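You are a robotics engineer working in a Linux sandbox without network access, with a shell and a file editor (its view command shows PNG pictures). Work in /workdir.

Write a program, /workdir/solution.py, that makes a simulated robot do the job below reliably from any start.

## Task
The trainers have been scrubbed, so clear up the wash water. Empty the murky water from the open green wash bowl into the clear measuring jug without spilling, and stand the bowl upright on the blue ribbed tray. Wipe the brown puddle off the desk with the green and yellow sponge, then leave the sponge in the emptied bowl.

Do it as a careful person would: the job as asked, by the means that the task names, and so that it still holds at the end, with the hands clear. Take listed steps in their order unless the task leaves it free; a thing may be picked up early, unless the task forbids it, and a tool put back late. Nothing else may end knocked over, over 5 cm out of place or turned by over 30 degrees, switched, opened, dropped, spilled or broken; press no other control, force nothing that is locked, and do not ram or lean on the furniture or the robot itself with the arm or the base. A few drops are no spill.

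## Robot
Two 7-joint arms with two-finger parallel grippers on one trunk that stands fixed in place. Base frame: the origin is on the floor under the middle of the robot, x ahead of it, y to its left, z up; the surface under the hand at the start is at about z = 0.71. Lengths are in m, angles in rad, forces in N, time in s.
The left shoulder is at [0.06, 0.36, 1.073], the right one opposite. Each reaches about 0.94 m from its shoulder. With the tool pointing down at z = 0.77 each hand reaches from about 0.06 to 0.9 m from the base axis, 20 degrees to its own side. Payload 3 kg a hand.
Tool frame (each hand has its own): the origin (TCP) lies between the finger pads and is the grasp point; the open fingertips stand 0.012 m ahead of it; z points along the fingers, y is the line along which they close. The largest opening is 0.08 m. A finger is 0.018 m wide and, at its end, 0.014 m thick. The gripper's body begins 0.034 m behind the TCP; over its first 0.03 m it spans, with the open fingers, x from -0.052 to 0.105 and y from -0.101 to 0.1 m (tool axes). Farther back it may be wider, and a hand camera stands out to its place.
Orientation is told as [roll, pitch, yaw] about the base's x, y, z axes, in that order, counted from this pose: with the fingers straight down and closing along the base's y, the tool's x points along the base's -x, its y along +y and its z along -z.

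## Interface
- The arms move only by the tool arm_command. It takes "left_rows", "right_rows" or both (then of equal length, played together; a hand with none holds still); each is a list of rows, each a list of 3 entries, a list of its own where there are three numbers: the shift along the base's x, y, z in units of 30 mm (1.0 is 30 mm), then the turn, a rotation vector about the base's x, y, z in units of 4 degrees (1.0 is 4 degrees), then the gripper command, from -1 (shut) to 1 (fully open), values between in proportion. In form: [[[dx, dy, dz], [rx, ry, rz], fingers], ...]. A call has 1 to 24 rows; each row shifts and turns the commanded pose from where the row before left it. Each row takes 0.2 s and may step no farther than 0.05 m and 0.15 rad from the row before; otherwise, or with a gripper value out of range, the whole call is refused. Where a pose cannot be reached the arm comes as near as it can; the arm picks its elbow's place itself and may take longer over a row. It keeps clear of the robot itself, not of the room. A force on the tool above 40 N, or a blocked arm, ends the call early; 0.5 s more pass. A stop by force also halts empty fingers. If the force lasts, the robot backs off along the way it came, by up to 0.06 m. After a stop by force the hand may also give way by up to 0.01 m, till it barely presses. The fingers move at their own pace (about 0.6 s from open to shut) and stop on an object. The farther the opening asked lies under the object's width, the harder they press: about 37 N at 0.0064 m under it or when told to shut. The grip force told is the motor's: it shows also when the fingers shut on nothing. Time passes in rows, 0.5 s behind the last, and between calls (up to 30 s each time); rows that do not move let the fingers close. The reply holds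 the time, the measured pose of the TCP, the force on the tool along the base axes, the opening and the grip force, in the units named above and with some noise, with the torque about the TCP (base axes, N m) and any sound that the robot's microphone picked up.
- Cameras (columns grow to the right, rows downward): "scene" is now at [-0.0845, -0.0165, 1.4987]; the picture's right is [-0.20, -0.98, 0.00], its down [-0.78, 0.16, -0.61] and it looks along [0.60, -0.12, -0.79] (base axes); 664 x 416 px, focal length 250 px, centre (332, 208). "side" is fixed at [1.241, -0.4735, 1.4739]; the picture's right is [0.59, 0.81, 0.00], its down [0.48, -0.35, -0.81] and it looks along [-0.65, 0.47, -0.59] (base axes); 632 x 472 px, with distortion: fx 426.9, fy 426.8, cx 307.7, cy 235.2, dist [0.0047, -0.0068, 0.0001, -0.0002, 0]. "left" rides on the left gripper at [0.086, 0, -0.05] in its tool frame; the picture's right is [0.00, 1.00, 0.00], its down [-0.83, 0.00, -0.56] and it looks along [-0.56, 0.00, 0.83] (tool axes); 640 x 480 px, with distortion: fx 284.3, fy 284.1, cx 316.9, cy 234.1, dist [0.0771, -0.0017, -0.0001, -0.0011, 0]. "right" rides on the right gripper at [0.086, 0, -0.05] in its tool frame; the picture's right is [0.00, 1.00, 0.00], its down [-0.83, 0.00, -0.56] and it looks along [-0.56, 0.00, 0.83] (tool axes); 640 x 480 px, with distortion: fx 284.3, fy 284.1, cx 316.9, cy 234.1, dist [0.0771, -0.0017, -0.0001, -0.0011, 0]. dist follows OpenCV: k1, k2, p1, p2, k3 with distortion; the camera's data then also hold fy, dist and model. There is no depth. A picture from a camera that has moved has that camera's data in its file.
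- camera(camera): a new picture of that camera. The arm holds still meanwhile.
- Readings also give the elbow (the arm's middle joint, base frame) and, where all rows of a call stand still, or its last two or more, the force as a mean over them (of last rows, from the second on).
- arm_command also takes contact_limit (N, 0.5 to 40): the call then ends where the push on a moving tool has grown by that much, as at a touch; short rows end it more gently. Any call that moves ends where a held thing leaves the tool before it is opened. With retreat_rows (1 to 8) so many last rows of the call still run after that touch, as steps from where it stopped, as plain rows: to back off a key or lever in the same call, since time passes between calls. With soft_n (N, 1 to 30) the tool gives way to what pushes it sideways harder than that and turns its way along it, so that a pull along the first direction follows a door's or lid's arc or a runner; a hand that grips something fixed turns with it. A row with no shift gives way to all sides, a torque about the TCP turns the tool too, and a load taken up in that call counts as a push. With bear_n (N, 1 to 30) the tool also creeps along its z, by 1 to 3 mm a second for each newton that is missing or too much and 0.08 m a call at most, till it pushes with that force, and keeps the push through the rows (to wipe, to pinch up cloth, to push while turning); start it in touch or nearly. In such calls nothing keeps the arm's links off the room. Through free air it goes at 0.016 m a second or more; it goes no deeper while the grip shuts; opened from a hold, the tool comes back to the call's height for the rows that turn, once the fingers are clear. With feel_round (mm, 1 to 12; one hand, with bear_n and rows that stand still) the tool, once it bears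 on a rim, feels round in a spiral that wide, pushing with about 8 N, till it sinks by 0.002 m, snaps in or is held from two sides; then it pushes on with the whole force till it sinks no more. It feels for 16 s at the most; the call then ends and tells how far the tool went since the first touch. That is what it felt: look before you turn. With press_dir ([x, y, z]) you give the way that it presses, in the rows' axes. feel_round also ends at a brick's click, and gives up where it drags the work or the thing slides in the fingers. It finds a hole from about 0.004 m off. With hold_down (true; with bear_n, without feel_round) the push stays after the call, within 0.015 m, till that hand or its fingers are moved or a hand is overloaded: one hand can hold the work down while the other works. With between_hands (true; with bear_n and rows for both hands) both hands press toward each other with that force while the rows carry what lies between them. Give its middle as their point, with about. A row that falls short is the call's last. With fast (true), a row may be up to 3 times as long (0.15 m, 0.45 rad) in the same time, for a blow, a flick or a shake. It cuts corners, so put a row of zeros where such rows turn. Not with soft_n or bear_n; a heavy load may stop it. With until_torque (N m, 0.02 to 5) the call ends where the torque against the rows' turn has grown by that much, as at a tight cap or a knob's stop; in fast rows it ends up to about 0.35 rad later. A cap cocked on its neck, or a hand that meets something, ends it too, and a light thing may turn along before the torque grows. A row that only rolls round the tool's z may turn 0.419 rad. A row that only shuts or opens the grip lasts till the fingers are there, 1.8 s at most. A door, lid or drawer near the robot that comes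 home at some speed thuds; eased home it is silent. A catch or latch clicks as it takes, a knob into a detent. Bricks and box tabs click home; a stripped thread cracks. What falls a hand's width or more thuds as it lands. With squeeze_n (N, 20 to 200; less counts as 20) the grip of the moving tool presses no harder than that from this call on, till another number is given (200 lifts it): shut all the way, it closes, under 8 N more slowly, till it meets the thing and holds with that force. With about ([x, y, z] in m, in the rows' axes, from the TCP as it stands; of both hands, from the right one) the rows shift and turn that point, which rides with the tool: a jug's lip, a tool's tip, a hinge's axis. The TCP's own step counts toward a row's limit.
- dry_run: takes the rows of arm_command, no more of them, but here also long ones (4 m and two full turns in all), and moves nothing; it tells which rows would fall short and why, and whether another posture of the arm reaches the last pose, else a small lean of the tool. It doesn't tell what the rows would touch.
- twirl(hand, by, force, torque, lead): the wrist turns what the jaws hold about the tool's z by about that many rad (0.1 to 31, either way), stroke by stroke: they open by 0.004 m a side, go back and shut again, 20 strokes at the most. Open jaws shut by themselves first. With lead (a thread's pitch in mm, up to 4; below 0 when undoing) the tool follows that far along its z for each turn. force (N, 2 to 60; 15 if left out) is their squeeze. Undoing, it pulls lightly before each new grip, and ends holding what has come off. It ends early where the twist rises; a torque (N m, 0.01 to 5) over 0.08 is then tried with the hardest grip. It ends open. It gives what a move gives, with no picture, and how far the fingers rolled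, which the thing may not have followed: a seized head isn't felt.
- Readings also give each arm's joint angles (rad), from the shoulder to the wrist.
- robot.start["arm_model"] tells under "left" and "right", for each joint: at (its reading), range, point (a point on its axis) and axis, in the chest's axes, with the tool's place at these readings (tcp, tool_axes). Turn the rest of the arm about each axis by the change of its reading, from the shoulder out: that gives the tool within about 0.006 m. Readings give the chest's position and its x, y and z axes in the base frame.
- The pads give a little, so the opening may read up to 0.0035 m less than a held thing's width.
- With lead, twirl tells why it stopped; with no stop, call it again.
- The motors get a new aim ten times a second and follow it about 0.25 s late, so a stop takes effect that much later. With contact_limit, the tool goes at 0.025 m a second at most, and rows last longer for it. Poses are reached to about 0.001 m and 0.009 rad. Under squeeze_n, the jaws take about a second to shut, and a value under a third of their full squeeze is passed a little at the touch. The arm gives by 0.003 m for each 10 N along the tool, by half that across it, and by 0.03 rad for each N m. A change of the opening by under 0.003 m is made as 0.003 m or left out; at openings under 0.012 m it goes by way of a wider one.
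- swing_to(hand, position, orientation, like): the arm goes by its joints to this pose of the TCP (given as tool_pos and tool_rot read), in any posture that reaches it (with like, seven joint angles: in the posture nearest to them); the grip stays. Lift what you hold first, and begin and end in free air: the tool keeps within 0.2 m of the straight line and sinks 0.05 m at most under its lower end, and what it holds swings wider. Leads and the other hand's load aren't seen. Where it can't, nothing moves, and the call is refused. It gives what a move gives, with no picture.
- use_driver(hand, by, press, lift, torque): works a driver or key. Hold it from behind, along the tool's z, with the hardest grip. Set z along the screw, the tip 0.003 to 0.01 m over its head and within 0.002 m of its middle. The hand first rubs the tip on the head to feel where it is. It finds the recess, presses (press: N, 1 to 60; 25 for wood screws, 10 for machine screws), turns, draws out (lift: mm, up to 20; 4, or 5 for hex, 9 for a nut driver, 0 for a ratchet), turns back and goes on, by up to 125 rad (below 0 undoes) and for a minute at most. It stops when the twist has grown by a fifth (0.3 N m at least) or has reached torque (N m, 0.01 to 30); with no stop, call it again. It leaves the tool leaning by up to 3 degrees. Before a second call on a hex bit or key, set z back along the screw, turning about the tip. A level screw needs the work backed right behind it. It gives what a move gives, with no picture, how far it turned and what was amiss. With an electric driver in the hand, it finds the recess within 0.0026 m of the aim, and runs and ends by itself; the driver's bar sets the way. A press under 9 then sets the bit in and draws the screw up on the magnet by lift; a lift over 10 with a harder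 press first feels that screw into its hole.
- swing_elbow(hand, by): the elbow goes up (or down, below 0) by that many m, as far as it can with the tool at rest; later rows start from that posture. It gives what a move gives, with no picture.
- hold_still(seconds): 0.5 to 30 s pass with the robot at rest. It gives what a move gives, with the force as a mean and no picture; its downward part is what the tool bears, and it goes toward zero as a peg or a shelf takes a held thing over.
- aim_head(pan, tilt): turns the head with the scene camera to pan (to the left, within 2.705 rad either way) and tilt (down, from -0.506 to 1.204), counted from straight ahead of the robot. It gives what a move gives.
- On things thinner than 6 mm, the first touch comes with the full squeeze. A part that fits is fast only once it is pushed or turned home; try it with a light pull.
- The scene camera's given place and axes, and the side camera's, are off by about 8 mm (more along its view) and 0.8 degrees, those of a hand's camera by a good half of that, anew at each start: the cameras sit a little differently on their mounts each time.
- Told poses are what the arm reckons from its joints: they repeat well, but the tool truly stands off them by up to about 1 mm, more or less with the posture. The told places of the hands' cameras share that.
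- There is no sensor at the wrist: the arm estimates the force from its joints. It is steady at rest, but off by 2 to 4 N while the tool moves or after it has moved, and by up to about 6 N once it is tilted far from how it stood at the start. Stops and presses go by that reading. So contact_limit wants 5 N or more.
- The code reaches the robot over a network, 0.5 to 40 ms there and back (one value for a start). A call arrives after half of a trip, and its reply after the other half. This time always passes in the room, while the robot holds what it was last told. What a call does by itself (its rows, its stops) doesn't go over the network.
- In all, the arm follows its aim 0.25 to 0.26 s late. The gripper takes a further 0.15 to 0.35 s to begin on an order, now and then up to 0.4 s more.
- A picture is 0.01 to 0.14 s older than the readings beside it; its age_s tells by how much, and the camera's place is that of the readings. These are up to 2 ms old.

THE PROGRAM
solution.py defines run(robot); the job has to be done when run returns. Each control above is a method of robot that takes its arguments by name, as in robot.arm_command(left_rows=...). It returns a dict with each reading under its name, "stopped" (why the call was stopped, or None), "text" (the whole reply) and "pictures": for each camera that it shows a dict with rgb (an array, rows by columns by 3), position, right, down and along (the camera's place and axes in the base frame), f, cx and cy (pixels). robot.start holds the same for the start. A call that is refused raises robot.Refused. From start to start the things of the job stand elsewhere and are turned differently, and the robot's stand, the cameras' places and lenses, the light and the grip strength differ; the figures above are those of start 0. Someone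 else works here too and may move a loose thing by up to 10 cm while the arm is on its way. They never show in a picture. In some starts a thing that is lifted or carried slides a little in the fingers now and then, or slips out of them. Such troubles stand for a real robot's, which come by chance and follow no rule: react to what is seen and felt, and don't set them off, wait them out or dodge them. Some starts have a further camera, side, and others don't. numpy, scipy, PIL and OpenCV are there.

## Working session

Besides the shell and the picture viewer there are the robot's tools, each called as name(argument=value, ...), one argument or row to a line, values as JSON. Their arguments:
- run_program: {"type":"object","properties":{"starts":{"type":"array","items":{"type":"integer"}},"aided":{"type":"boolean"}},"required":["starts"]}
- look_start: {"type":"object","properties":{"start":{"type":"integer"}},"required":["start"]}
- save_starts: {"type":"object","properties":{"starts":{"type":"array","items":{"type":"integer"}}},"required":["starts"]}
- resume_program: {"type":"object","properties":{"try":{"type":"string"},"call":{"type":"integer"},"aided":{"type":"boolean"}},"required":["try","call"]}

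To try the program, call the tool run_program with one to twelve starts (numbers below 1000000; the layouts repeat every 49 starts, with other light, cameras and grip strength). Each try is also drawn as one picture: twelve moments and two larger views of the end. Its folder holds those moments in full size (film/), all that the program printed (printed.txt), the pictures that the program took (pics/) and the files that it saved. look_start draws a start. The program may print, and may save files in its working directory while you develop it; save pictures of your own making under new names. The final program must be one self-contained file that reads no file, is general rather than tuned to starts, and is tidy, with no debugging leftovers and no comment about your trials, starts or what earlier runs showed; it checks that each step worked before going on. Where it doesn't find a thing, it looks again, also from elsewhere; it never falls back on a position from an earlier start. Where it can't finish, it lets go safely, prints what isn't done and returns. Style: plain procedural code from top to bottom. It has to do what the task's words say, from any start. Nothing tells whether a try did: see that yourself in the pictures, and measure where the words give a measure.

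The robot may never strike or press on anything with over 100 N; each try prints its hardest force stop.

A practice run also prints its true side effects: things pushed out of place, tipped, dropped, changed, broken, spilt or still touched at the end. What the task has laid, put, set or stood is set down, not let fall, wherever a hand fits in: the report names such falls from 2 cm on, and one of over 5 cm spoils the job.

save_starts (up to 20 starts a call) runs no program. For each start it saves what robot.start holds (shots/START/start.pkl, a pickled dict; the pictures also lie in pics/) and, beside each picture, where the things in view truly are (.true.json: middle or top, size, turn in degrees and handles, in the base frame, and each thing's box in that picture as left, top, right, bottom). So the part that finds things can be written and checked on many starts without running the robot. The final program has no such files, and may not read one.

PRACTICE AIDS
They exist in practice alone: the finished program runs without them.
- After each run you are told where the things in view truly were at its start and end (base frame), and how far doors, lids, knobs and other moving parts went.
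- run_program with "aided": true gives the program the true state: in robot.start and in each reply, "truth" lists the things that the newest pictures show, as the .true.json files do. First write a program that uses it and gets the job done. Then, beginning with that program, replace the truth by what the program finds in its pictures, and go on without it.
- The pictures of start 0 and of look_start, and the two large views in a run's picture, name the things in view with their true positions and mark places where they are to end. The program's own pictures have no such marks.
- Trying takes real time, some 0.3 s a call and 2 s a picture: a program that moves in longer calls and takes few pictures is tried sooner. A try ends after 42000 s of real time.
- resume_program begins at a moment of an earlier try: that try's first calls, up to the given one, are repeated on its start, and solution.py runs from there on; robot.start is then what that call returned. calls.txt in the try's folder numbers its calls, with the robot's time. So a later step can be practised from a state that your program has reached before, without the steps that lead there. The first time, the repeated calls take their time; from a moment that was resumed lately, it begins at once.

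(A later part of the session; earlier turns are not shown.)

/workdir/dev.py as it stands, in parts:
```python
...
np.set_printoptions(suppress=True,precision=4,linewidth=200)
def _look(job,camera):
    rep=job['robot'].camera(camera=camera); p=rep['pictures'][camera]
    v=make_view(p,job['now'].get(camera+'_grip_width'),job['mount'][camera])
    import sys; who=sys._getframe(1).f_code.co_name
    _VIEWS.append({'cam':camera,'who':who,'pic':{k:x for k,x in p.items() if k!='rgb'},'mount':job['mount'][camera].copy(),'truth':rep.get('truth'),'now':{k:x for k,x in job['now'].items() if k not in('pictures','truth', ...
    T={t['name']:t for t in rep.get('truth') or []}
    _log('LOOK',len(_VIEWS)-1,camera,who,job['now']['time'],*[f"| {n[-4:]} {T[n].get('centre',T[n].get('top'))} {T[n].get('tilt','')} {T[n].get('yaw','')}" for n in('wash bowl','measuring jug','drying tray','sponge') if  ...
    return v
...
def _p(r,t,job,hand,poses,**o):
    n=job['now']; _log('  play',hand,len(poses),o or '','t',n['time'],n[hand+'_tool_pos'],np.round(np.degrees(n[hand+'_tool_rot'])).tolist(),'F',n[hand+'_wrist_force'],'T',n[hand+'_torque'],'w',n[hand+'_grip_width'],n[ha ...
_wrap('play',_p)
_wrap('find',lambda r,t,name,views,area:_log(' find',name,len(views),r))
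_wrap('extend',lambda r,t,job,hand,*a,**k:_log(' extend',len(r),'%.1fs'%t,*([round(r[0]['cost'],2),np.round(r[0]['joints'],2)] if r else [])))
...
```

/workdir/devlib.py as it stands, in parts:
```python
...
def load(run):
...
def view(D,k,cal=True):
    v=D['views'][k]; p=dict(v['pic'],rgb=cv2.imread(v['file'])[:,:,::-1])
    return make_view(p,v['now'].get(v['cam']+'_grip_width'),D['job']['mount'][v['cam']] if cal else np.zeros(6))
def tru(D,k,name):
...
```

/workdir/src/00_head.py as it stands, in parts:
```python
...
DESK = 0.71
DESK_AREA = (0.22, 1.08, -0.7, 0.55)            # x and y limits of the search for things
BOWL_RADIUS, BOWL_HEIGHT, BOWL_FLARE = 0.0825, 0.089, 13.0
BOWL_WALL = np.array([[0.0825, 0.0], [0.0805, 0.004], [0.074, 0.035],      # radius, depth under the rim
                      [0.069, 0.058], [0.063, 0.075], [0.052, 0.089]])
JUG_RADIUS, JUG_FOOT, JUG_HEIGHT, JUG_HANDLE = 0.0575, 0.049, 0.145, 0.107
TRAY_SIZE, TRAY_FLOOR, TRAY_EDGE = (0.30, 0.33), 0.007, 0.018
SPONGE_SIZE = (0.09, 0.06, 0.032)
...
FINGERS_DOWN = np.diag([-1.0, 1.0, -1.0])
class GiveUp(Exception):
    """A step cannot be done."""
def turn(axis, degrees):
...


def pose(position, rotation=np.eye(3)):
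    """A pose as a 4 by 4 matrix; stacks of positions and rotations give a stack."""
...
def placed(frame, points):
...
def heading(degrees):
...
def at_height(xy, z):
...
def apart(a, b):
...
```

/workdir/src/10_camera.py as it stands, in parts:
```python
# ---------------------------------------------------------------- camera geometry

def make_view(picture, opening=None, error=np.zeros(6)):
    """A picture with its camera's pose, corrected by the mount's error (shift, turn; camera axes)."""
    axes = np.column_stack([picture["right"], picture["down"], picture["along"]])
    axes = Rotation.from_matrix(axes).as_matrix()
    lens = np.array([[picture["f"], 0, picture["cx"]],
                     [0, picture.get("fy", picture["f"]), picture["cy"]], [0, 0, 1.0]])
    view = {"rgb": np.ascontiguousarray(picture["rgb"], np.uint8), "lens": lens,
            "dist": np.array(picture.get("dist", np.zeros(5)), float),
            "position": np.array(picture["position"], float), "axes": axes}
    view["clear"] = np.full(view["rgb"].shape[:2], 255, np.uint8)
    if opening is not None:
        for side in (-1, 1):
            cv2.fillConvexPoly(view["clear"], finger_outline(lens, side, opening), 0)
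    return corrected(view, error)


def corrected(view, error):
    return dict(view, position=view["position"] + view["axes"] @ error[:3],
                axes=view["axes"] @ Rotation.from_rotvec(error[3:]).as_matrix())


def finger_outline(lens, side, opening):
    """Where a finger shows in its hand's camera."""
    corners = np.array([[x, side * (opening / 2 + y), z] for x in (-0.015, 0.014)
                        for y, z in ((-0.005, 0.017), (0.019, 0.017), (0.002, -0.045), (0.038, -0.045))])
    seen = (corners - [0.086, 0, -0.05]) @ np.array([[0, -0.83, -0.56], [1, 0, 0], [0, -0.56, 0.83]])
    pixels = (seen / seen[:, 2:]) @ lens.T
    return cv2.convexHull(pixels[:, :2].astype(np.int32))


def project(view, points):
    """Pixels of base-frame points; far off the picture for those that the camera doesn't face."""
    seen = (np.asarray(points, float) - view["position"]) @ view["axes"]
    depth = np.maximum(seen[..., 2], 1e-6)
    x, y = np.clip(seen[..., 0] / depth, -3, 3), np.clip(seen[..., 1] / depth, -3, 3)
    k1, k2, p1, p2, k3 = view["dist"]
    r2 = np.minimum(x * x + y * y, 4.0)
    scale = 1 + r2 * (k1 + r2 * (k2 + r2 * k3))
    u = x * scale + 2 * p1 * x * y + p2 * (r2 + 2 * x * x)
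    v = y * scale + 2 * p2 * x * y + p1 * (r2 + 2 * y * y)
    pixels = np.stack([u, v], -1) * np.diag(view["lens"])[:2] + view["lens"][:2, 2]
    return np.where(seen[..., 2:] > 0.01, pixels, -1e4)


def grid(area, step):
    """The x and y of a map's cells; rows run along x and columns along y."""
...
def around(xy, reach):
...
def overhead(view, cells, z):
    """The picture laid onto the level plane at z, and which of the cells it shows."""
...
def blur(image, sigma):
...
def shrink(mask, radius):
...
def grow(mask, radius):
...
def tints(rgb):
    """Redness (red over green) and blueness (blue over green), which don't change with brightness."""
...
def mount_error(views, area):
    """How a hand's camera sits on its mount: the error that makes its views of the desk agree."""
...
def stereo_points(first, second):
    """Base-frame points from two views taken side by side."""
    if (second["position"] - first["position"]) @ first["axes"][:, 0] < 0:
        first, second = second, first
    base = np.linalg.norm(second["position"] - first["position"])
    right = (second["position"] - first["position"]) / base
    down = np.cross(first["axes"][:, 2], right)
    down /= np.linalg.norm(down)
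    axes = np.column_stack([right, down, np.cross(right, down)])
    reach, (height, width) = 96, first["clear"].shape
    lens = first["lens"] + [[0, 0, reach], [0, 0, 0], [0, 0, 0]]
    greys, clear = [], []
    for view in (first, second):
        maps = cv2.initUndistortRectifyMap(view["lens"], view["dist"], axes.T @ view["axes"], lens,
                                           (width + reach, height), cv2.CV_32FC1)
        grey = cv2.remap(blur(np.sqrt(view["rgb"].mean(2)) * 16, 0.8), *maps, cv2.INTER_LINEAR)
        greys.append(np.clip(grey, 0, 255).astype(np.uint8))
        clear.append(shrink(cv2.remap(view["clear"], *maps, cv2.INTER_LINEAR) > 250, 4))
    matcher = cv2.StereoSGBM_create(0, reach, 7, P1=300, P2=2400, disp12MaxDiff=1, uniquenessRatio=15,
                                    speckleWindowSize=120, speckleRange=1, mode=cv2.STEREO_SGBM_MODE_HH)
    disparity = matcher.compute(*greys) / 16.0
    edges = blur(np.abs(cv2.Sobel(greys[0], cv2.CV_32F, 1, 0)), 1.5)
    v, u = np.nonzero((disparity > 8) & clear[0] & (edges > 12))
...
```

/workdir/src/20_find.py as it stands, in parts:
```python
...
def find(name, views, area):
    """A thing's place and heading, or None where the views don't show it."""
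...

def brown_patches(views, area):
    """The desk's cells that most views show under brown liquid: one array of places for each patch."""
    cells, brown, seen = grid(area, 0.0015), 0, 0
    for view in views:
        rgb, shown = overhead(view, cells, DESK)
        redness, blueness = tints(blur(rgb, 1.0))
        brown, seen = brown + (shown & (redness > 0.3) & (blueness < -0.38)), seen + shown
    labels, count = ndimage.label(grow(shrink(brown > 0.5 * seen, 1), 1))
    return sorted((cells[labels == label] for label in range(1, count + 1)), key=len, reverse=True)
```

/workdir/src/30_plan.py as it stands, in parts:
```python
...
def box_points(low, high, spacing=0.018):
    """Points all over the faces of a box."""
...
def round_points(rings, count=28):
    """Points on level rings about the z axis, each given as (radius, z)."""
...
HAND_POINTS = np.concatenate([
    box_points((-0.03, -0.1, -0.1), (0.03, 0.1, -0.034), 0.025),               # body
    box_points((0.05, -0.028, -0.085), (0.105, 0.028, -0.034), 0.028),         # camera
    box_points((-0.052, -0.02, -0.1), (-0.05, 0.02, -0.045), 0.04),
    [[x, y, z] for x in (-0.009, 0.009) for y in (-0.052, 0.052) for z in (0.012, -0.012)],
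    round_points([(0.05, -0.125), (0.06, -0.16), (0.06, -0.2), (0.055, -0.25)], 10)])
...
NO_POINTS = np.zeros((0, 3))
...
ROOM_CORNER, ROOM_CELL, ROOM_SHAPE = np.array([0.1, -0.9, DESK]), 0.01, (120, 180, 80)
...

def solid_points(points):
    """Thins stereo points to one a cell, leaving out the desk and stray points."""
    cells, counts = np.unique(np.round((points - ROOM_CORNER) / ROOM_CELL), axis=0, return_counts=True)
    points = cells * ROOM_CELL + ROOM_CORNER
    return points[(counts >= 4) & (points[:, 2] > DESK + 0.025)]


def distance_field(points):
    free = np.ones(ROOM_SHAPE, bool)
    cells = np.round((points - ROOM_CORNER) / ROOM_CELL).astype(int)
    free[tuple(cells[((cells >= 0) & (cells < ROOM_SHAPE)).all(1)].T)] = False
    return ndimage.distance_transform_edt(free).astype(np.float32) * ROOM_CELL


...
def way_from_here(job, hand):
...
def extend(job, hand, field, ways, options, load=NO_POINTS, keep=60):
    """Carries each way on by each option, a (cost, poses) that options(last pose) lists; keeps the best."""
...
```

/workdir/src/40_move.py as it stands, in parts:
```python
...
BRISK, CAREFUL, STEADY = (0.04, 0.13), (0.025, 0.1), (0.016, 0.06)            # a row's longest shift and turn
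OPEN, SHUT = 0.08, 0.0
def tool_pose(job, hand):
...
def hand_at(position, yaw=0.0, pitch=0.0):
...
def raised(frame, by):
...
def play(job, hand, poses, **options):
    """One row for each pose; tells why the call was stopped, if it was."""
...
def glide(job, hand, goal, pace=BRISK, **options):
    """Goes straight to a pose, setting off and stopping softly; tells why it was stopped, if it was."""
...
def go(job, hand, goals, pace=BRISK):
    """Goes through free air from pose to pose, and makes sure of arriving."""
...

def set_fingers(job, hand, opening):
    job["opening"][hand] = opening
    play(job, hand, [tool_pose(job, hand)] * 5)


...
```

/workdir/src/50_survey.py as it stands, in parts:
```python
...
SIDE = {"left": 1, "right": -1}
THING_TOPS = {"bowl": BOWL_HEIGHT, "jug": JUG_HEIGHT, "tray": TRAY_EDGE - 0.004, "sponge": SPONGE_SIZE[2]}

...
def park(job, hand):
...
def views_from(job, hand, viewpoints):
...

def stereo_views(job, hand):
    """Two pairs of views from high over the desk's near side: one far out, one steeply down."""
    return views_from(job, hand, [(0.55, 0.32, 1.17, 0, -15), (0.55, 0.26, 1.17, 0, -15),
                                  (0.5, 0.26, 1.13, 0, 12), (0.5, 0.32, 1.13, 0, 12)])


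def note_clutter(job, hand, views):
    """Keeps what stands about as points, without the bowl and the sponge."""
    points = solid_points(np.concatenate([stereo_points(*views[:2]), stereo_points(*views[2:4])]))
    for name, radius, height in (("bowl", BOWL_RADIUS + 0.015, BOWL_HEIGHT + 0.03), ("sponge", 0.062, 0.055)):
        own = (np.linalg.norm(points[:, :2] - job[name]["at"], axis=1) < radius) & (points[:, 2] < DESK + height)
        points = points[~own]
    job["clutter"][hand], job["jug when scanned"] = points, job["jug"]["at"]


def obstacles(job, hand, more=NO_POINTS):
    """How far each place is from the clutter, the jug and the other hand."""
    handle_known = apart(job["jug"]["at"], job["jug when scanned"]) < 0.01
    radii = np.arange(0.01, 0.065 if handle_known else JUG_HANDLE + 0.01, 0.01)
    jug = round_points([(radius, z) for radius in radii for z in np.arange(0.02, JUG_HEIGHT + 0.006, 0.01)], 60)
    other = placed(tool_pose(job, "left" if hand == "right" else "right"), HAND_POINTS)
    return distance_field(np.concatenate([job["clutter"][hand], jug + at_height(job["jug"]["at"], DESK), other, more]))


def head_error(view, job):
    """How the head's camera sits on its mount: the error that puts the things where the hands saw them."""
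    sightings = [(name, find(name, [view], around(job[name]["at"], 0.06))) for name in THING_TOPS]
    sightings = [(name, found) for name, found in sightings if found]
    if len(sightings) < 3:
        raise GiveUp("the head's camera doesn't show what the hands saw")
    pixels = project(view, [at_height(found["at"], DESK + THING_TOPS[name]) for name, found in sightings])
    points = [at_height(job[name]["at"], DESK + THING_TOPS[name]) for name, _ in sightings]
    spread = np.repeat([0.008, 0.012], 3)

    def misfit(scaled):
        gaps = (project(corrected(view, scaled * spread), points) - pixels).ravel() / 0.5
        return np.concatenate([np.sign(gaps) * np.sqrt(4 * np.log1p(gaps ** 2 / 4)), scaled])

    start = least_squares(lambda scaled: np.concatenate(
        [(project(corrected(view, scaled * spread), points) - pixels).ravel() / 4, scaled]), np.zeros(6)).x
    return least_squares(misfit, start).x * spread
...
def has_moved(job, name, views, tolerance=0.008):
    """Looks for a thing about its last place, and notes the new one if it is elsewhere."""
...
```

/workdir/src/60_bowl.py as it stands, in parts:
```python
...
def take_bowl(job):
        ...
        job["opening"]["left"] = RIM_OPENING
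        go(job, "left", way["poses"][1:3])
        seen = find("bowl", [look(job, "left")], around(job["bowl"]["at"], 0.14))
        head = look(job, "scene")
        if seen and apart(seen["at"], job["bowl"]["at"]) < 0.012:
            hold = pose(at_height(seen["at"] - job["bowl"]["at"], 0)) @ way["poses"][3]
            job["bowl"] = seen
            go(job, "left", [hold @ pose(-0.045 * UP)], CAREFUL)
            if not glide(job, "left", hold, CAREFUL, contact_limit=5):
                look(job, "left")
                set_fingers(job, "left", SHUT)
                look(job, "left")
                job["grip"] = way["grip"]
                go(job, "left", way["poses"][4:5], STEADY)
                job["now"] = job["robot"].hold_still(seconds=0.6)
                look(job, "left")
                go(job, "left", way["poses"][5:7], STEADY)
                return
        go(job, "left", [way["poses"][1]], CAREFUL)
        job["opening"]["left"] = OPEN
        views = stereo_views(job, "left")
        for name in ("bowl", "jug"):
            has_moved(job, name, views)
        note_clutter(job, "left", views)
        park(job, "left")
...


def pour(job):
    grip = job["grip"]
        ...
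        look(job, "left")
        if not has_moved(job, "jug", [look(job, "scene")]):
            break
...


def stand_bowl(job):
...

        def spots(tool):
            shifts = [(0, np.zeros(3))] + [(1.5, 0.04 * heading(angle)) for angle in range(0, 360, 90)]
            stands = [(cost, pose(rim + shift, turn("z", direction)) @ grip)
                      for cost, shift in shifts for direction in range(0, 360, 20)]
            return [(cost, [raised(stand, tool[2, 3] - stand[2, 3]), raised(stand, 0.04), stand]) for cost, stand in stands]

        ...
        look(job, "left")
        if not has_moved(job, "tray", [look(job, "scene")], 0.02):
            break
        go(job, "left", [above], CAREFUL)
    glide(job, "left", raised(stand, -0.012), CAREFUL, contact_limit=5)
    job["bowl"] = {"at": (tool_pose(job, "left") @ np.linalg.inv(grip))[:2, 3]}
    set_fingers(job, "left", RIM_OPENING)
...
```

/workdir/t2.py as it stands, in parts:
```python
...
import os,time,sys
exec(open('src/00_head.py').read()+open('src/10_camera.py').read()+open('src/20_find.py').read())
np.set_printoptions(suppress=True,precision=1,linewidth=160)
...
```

View /workdir/v/a.png

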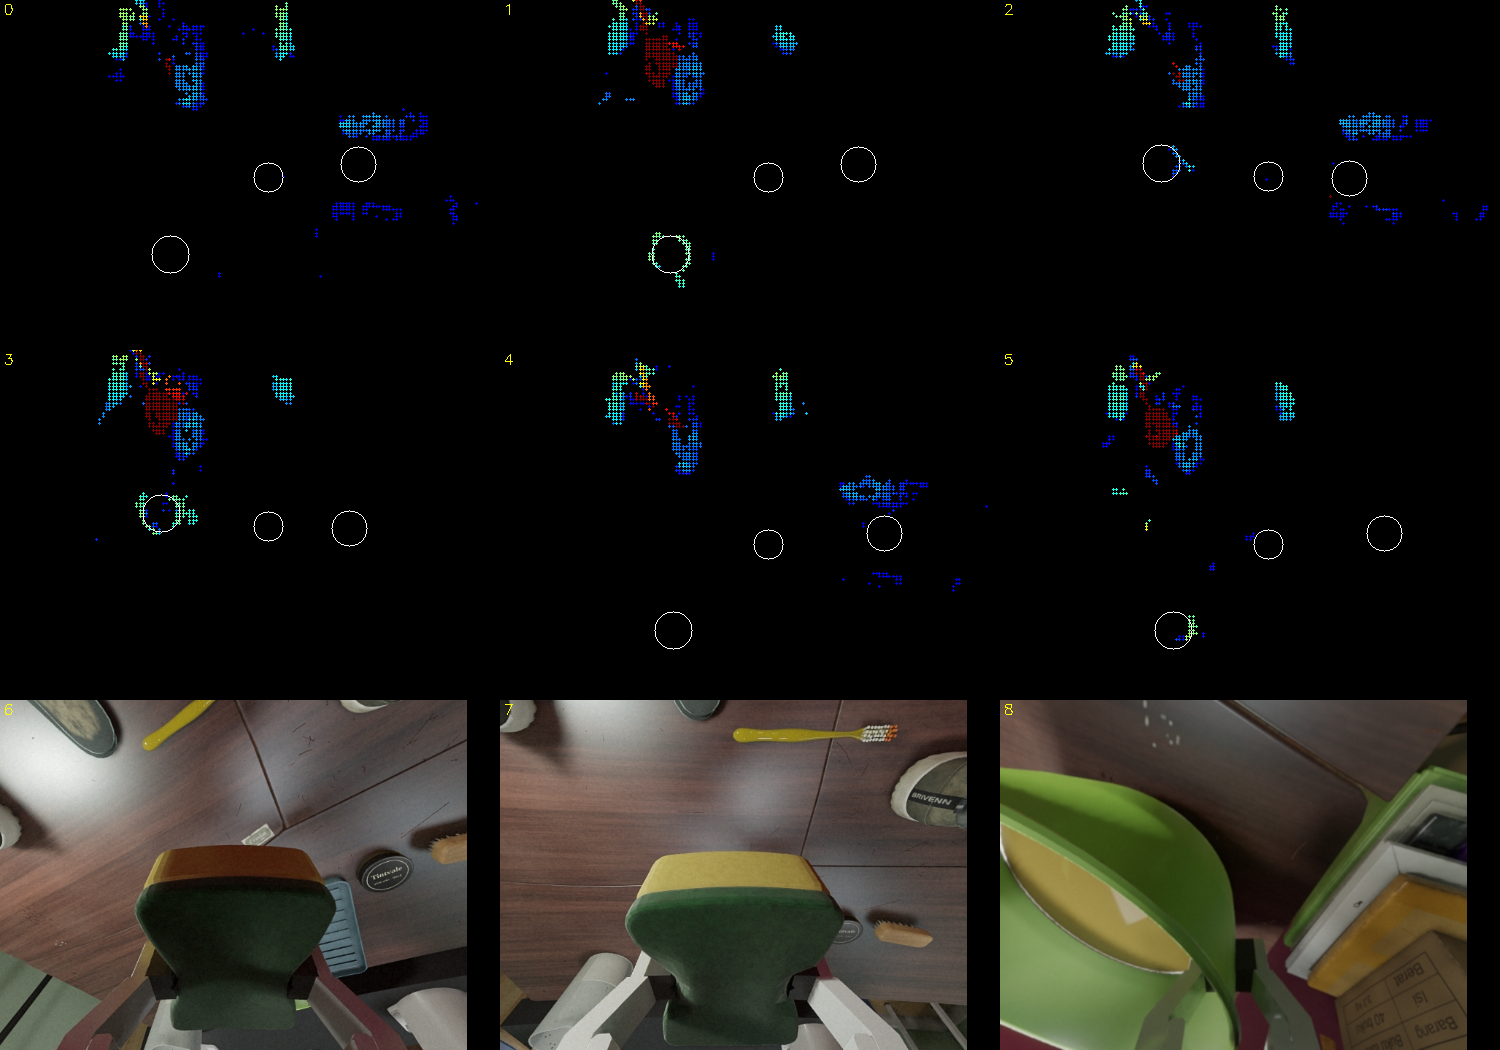

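```bash
cd /workdir
python3 - <<'EOF'
import re
def sub(f,a,b):
    s=open(f).read(); assert a in s,(f,a[:50]); open(f,'w').write(s.replace(a,b))
def between(f,start,end,new):
    s=open(f).read(); i=s.index(start); j=s.index(end,i) if end else len(s); open(f,'w').write(s[:i]+new+s[j:])
# ---- camera
between('src/10_camera.py','def make_view','def corrected','''def make_view(picture, error, in_front=()):
    """A picture with its camera's pose, corrected by the mount's error (shift, turn; camera axes).

    in_front lists the corners, in the tool's frame, of bodies that block a hand camera's sight."""
    axes = np.column_stack([picture["right"], picture["down"], picture["along"]])
    lens = np.array([[picture["f"], 0, picture["cx"]],
                     [0, picture.get("fy", picture["f"]), picture["cy"]], [0, 0, 1.0]])
    view = {"rgb": np.ascontiguousarray(picture["rgb"], np.uint8), "lens": lens,
            "dist": np.array(picture.get("dist", np.zeros(5)), float),
            "position": np.array(picture["position"], float), "axes": Rotation.from_matrix(axes).as_matrix()}
    view["clear"] = np.full(view["rgb"].shape[:2], 255, np.uint8)
    for corners in in_front:
        pixels = project(dict(view, position=HAND_CAMERA, axes=HAND_CAMERA_AXES), corners)
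        cv2.fillConvexPoly(view["clear"], cv2.convexHull(pixels.astype(np.int32)), 0)
    return corrected(view, error)


''')
between('src/10_camera.py','def finger_outline','def project','''def finger_corners(opening):
    return [[[x, side * (opening / 2 + y), z] for x in (-0.015, 0.014)
             for y, z in ((-0.005, 0.017), (0.019, 0.017), (0.002, -0.045), (0.038, -0.045))] for side in (-1, 1)]


''')
sub('src/10_camera.py','camera geometry\n\n','''camera geometry

HAND_CAMERA = np.array([0.086, 0, -0.05])                                       # in the tool's frame
HAND_CAMERA_AXES = np.array([[0, -0.83, -0.56], [1, 0, 0], [0, -0.56, 0.83]])


''')
sub('src/10_camera.py','''    reach, (height, width) = 96, first["clear"].shape
    lens = first["lens"] + [[0, 0, reach], [0, 0, 0], [0, 0, 0]]
''','''    reach, (height, width) = 96, np.add(first["clear"].shape, (160, 60))
    lens = first["lens"] + [[0, 0, reach + 30], [0, 0, 80], [0, 0, 0]]
''')
sub('src/10_camera.py','(width + reach, height), cv2','(int(width + reach), int(height)), cv2')
# ---- find
between('src/20_find.py','def brown_patches',None,'''def brown_patches(views, area):
    """Where most views show brown liquid, darker than the desk round it: an array of places for each patch."""
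    cells, brown, dark, seen = grid(area, 0.0015), 0, 0, 0
    for view in views:
        rgb, shown = overhead(view, cells, DESK)
        redness, blueness = tints(blur(rgb, 1.0))
        brown = brown + (shown & (redness > 0.3) & (blueness < -0.4))
        dark = dark + (shown & (rgb.mean(2) < cv2.blur(rgb.mean(2), (101, 101))))
        seen = seen + shown
    labels, count = ndimage.label(grow(shrink(brown > 0.5 * seen, 1), 1))
    patches = [labels == label for label in range(1, count + 1)]
    return sorted((cells[patch] for patch in patches if dark[patch].sum() > 0.5 * seen[patch].sum()),
                  key=len, reverse=True)

''')
# ---- plan
sub('src/30_plan.py','''    box_points((-0.03, -0.1, -0.1), (0.03, 0.1, -0.034), 0.025),               # body
''','''    box_points((-0.021, -0.1, -0.1), (0.021, 0.1, -0.034), 0.025),             # body
    box_points((-0.031, -0.07, -0.1), (0.031, 0.07, -0.042), 0.035),
''')
between('src/30_plan.py','def solid_points','def distance_field','''def room_cells(points):
    cells = np.round((points - ROOM_CORNER) / ROOM_CELL).astype(int)
    return tuple(cells[((cells >= 0) & (cells < ROOM_SHAPE)).all(1)].T)


def solid_points(points):
    """Thins stereo points to one a cell, leaving out the desk and specks."""
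    counts = np.zeros(ROOM_SHAPE, int)
    np.add.at(counts, room_cells(points[points[:, 2] > DESK + 0.025]), 1)
    solid = counts >= 4
    labels, _ = ndimage.label(ndimage.binary_dilation(solid), np.ones((3, 3, 3)))
    solid &= np.bincount(labels[solid], minlength=labels.max() + 1)[labels] >= 8
    return np.argwhere(solid) * ROOM_CELL + ROOM_CORNER


''')
sub('src/30_plan.py','''    cells = np.round((points - ROOM_CORNER) / ROOM_CELL).astype(int)
    free[tuple(cells[((cells >= 0) & (cells < ROOM_SHAPE)).all(1)].T)] = False
''','''    free[room_cells(points)] = False
''')
# ---- move
between('src/40_move.py','def set_fingers',None,'''def creep(job, hand, goal):
    """Goes the last bit to a pose very slowly; tells whether a touch ended that early."""
    start = tool_pose(job, hand)
    count = int(np.linalg.norm(goal[:3, 3] - start[:3, 3]) / 0.002) + 1
    steps = [between(start, goal, share) for share in np.arange(1, count + 1) / count]
    return any(play(job, hand, steps[first:first + 24], contact_limit=6) for first in range(0, count, 24))


def set_fingers(job, hand, opening):
    job["opening"][hand] = opening
    play(job, hand, [tool_pose(job, hand)] * 5)


def look(job, camera, held=None):
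    """A new view; held lists the corners of what that camera's hand holds."""
    in_front = [] if camera == "scene" else finger_corners(job["now"][camera + "_grip_width"])
    picture = job["robot"].camera(camera=camera)["pictures"][camera]
    return make_view(picture, job["mount"][camera], in_front + ([] if held is None else [held]))

''')
# ---- survey
between('src/50_survey.py','def stereo_views',None,'''def stereo_views(job, hand):
    """Two pairs of views from high over the desk's near side: one far out, one steeply down."""
    return views_from(job, hand, [(0.54, 0.32, 1.16, 0, -15), (0.56, 0.267, 1.18, 0, -15),
                                  (0.49, 0.267, 1.14, 0, 14), (0.465, 0.32, 1.13, 0, 14)])


def note_clutter(job, hand, views):
    """Keeps what stands about as points, without the bowl and the sponge, and the heading of the jug's handle."""
    points = solid_points(np.concatenate([stereo_points(*views[:2]), stereo_points(*views[2:4])]))
    for name, radius, height in (("bowl", BOWL_RADIUS + 0.015, BOWL_HEIGHT + 0.03), ("sponge", 0.06, 0.05)):
        own = (np.linalg.norm(points[:, :2] - job[name]["at"], axis=1) < radius) & (points[:, 2] < DESK + height)
        points = points[~own]
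    job["clutter"][hand] = points
    offsets = (points[np.abs(points[:, 2] - DESK - 0.125) < 0.03, :2] - job["jug"]["at"]) @ [1, 1j]
    handle = offsets[np.abs(np.abs(offsets) - 0.095) < 0.018]
    if len(handle) >= 5 and abs(handle.mean()) > 0.08:
        job["jug"]["heading"] = np.degrees(np.angle(handle.mean()))


def obstacles(job, hand, more=NO_POINTS):
    """How far each place is from the clutter, the jug and the other hand."""
    levels = np.arange(0.02, JUG_HEIGHT + 0.006, 0.01)
    jug = round_points([(radius, z) for radius in np.arange(0.009, JUG_HANDLE + 0.003, 0.01) for z in levels], 72)
    if "heading" in job["jug"]:
        along, aside, _ = (jug @ turn("z", job["jug"]["heading"])).T
        jug = jug[(np.hypot(along, aside) < JUG_RADIUS + 0.003) | ((along > 0) & (np.abs(aside) < 0.015))]
    other = placed(tool_pose(job, "left" if hand == "right" else "right"), HAND_POINTS)
    return distance_field(np.concatenate([job["clutter"][hand], jug + at_height(job["jug"]["at"], DESK), other, more]))


def note_head_offsets(job):
    """Notes by how much the head's camera, which sits a little off, misplaces each thing."""
    view, offsets = look(job, "scene"), {}
    for name in THINGS:
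        found = find(name, [view], around(job[name]["at"], 0.05))
        if found:
            offsets[name] = job[name]["at"] - found["at"]
    usual = np.median(list(offsets.values()), 0) if offsets else np.zeros(2)
    job["head offset"] = {name: offsets[name] if name in offsets and apart(offsets[name], usual) < 0.018 else usual
                          for name in THINGS}


def survey(job):
    job["now"] = job["robot"].aim_head(pan=0.0, tilt=0.88)
    park(job, "right")
    views = {}
    for hand in SIDE:
        views[hand] = stereo_views(job, hand) + views_from(
            job, hand, [(0.55, 0.18, 1.0), (0.6, 0.22, 1.0, -90), (0.65, 0.18, 1.04, -170)])
        park(job, hand)
        job["mount"][hand] = mount_error(views[hand][1:2] + views[hand][4:], (0.3, 0.95, -0.5, 0.4))
        views[hand] = [corrected(view, job["mount"][hand]) for view in views[hand]]
    for name in THINGS:
        job[name] = find(name, views["left"][1:] + views["right"][1:], DESK_AREA)
        if not job[name]:
            raise GiveUp(f"the {name} is not to be seen")
    job["puddle"] = brown_patches(views["left"][1:] + views["right"][1:], (0.25, 0.95, -0.65, 0.35))[0]
    for hand in SIDE:
        note_clutter(job, hand, views[hand])
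    note_head_offsets(job)


def note_place(job, name, found, tolerance):
    """Takes over a thing's new place if it differs from the last one; tells whether it does."""
    if not found:
        raise GiveUp(f"the {name} is not to be seen")
    moved = apart(found["at"], job[name]["at"]) > tolerance
    if moved:
        job[name] = found
    return moved


def seen_by_head(job, name, view):
    found = find(name, [view], around(job[name]["at"], 0.14))
    return found and dict(found, at=found["at"] + job["head offset"][name])

''')
sub('src/50_survey.py','''THING_TOPS = {"bowl": BOWL_HEIGHT, "jug": JUG_HEIGHT, "tray": TRAY_EDGE - 0.004, "sponge": SPONGE_SIZE[2]}''','''THINGS = ("bowl", "jug", "tray", "sponge")''')
# ---- bowl
sub('src/60_bowl.py','''        for name in ("bowl", "jug"):
            has_moved(job, name, views)
''','''        for name in ("bowl", "jug"):
            note_place(job, name, find(name, views, around(job[name]["at"], 0.14)), 0.008)
''')
sub('src/60_bowl.py','''if not has_moved(job, "jug", [look(job, "scene")]):''','''if not note_place(job, "jug", seen_by_head(job, "jug", look(job, "scene")), 0.006):''')
sub('src/60_bowl.py','''if not has_moved(job, "tray", [look(job, "scene")], 0.02):''','''if not note_place(job, "tray", seen_by_head(job, "tray", look(job, "scene")), 0.02):''')
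sub('src/60_bowl.py','''    glide(job, "left", raised(stand, -0.012), CAREFUL, contact_limit=5)
''','''    go(job, "left", [raised(stand, 0.015)], CAREFUL)
    creep(job, "left", raised(stand, -0.015))
    job["head offset"]["bowl"] = job["head offset"]["tray"]
''')
sub('src/60_bowl.py','''            if not glide(job, "left", hold, CAREFUL, contact_limit=5):''','''            if not creep(job, "left", hold):''')
sub('src/60_bowl.py','''            shifts = [(0, np.zeros(3))] + [(1.5, 0.04 * heading(angle)) for angle in range(0, 360, 90)]
            stands = [(cost, pose(rim + shift, turn("z", direction)) @ grip)
                      for cost, shift in shifts for direction in range(0, 360, 20)]
''','''            places = [rim] + [rim + 0.035 * heading(angle) for angle in range(0, 360, 60)]
            stands = [(40 * apart(place, rim) + 80 * max(0.25 - apart(place, job["puddle"].mean(0)), 0),
                       pose(place, turn("z", direction)) @ grip) for place in places for direction in range(0, 360, 20)]
''')
EOF
cat > src/70_sponge.py <<'EOF'

# ---------------------------------------------------------------- the sponge

SPONGE_GRIP, SPONGE_SQUEEZED = 0.028, 0.04                 # the TCP's height over the sponge's foot; the opening
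SPONGE_POINTS = box_points((-0.045, -0.03, -0.004), (0.045, 0.03, SPONGE_GRIP))
SPONGE_OUTLINE = box_points((-0.06, -0.042, -0.015), (0.062, 0.042, 0.042), 0.2)


def standing_bowl(job):
    return round_points([(radius, TRAY_FLOOR + BOWL_HEIGHT - depth) for radius, depth in BOWL_WALL], 50) \
        + at_height(job["bowl"]["at"], DESK)


def sponge_grips(job):
    """Grips across the sponge's width, with a cost for those off its middle, askew or leaning."""
    sponge = pose(at_height(job["sponge"]["at"], DESK + SPONGE_GRIP), turn("z", job["sponge"]["heading"]))
    return [(150 * abs(along) + abs(askew) / 6 + abs(lean) / 3,
             sponge @ pose([along, 0, 0], turn("z", flip + askew) @ turn("x", lean) @ FINGERS_DOWN))
            for flip in (0, 180) for along in (0, -0.01, 0.01, -0.02, 0.02)
            for askew in (0, -12, 12) for lean in (0, -8, 8, -15, 15)]


def take_sponge(job):
    for attempt in range(5):
        job["opening"]["right"] = OPEN
        views = stereo_views(job, "right")
        note_place(job, "sponge", find("sponge", views, around(job["sponge"]["at"], 0.14)), 0.0)
        note_clutter(job, "right", views)
        park(job, "right")
        ways = extend(job, "right", obstacles(job, "right", standing_bowl(job)), way_from_here(job, "right"),
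                      lambda _: [(cost, [raised(hold, 0.2), raised(hold, 0.09), hold]) for cost, hold in sponge_grips(job)])
        if not ways:
            raise GiveUp("there is no room to take the sponge")
        high, above, hold = ways[0]["poses"][1:]
        go(job, "right", [high, above])
        seen = find("sponge", [look(job, "right")], around(job["sponge"]["at"], 0.14))
        if seen and apart(seen["at"], job["sponge"]["at"]) < 0.012:
            hold = pose(at_height(seen["at"] - job["sponge"]["at"], 0)) @ hold
            go(job, "right", [raised(hold, 0.045)], CAREFUL)
            if not creep(job, "right", hold):
                look(job, "right")
                set_fingers(job, "right", SPONGE_SQUEEZED)
                go(job, "right", [raised(hold, 0.2)], CAREFUL)
                look(job, "right")
                return
        go(job, "right", [high], CAREFUL)
    raise GiveUp("the sponge could not be taken")


def strokes(job, patch, yaw, gap):
    """Places that take the sponge to and fro over a patch, a gap short of the tray; the share that they miss."""
    half, axes = np.array(SPONGE_SIZE[:2]) / 2, turn("z", yaw)[:2, :2]
    low, high = (patch @ axes).min(0), (patch @ axes).max(0)
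    corners = np.array([(0, 0), (0, 1), (0, -1), (1, -1), (1, 1), (0, 1), (0, -1), (-1, -1), (-1, 1), (0, 1), (0, 0)])
    corners = ((low + high) / 2 + corners * np.maximum((high - low) / 2 + 0.016 - half, [0.008, 0.028])) @ axes.T
    track = np.concatenate([corners[:1]] + [np.linspace(a, b, int(apart(a, b) / 0.01) + 2)[1:]
                                            for a, b in zip(corners, corners[1:])])
    tray_axes = turn("z", job["tray"]["heading"])[:2, :2]
    offsets = (track - job["tray"]["at"]) @ tray_axes
    overlap = np.array(TRAY_SIZE) / 2 + np.abs(tray_axes.T @ axes) @ half + gap - np.abs(offsets)
    least = overlap.min(1, keepdims=True)
    track += (np.sign(offsets) * (overlap == least) * np.maximum(least, 0)) @ tray_axes.T
    covered = (np.abs((patch[::3, None] - track) @ axes) < half - 0.007).all(2).any(1)
    return track, 1 - covered.mean()


def wipe(job):
    patch = job["puddle"]
    for attempt in range(3):
        tracks = {}
        for yaw in job["tray"]["heading"] + np.arange(0, 360, 15):
            track, missed = strokes(job, patch, yaw, 0.004 - 0.007 * attempt)
            tracks[yaw] = track, missed

        def sweeps(_):
            options = []
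            for yaw, (track, missed) in tracks.items():
                outermost = track[(track @ heading(yaw + np.arange(45, 360, 90))[:, :2].T).argmax(0)]
                lows = [hand_at(at_height(place, DESK + SPONGE_GRIP - 0.006), yaw) for place in (track[0], *outermost)]
                options.append((150 * missed, [raised(lows[0], 0.2), *lows]))
            return options

        ways = extend(job, "right", obstacles(job, "right", standing_bowl(job)), way_from_here(job, "right"),
                      sweeps, SPONGE_POINTS)
        if not ways:
            raise GiveUp("there is no room to wipe")
        above, low = ways[0]["poses"][1:3]
        yaw = min(tracks, key=lambda yaw: np.abs(hand_at(low[:3, 3], yaw) - low).sum())
        track = tracks[yaw][0]
        go(job, "right", [above, raised(low, 0.012)], CAREFUL)
        play(job, "right", [tool_pose(job, "right")] * 6, bear_n=6)
        for first in range(0, len(track), 24):
            level = tool_pose(job, "right")[2, 3]
            play(job, "right", [hand_at(at_height(place, level), yaw) for place in track[first:first + 24]], bear_n=6)
        go(job, "right", [above, hand_at(at_height(job["puddle"].mean(0), DESK + 0.28), yaw) @ pose([-0.03, 0, 0])], CAREFUL)
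        remains = brown_patches([look(job, "right", SPONGE_OUTLINE)], around(job["puddle"].mean(0), 0.1))
        if not remains:
            return
        patch = np.concatenate(remains)
    raise GiveUp("some of the puddle is left")


def leave_sponge(job):
    note_place(job, "bowl", seen_by_head(job, "bowl", look(job, "scene")), 0.015)
    rim = DESK + TRAY_FLOOR + BOWL_HEIGHT
    lowest = [hand_at(at_height(job["bowl"]["at"], rim - 0.03), yaw) for yaw in range(-90, 181, 15)]
    ways = extend(job, "right", obstacles(job, "right"), way_from_here(job, "right"),
                  lambda _: [(0, [raised(low, 0.17), raised(low, 0.1), low]) for low in lowest])
    if not ways:
        raise GiveUp("the bowl is out of the right hand's reach")
    high, above, low = ways[0]["poses"][1:]
    go(job, "right", [high, above], CAREFUL)
    look(job, "right")
    go(job, "right", [raised(low, 0.02)], CAREFUL)
    creep(job, "right", low)
    set_fingers(job, "right", 0.072)
    go(job, "right", [high], CAREFUL)
    look(job, "right")
    park(job, "right")

EOF
python3 - <<'EOF'
s=open('dev.py').read()
s=s.replace("def _look(job,camera):","def _look(job,camera,held=None):").replace("v=make_view(p,job['now'].get(camera+'_grip_width'),job['mount'][camera])","v=make_view(p,job['mount'][camera],([] if camera=='scene' else finger_corners(job['now'][camera+'_grip_width']))+([] if held is None else [held]))")
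s=s.replace("len(views),r))","len(views),r and {k:np.round(x,4).tolist() for k,x in r.items()}))")
s=s.replace("r or '',","(r or '')[:70],")
open('dev.py','w').write(s)
s=open('devlib.py').read()
s=s.replace("make_view(p,v['now'].get(v['cam']+'_grip_width'),D['job']['mount'][v['cam']] if cal else np.zeros(6))","make_view(p,D['job']['mount'][v['cam']] if cal else np.zeros(6),[] if v['cam']=='scene' else finger_corners(v['now'][v['cam']+'_grip_width']))")
open('devlib.py','w').write(s)
EOF
./build.sh dev
```

```text
984 solution.py
```

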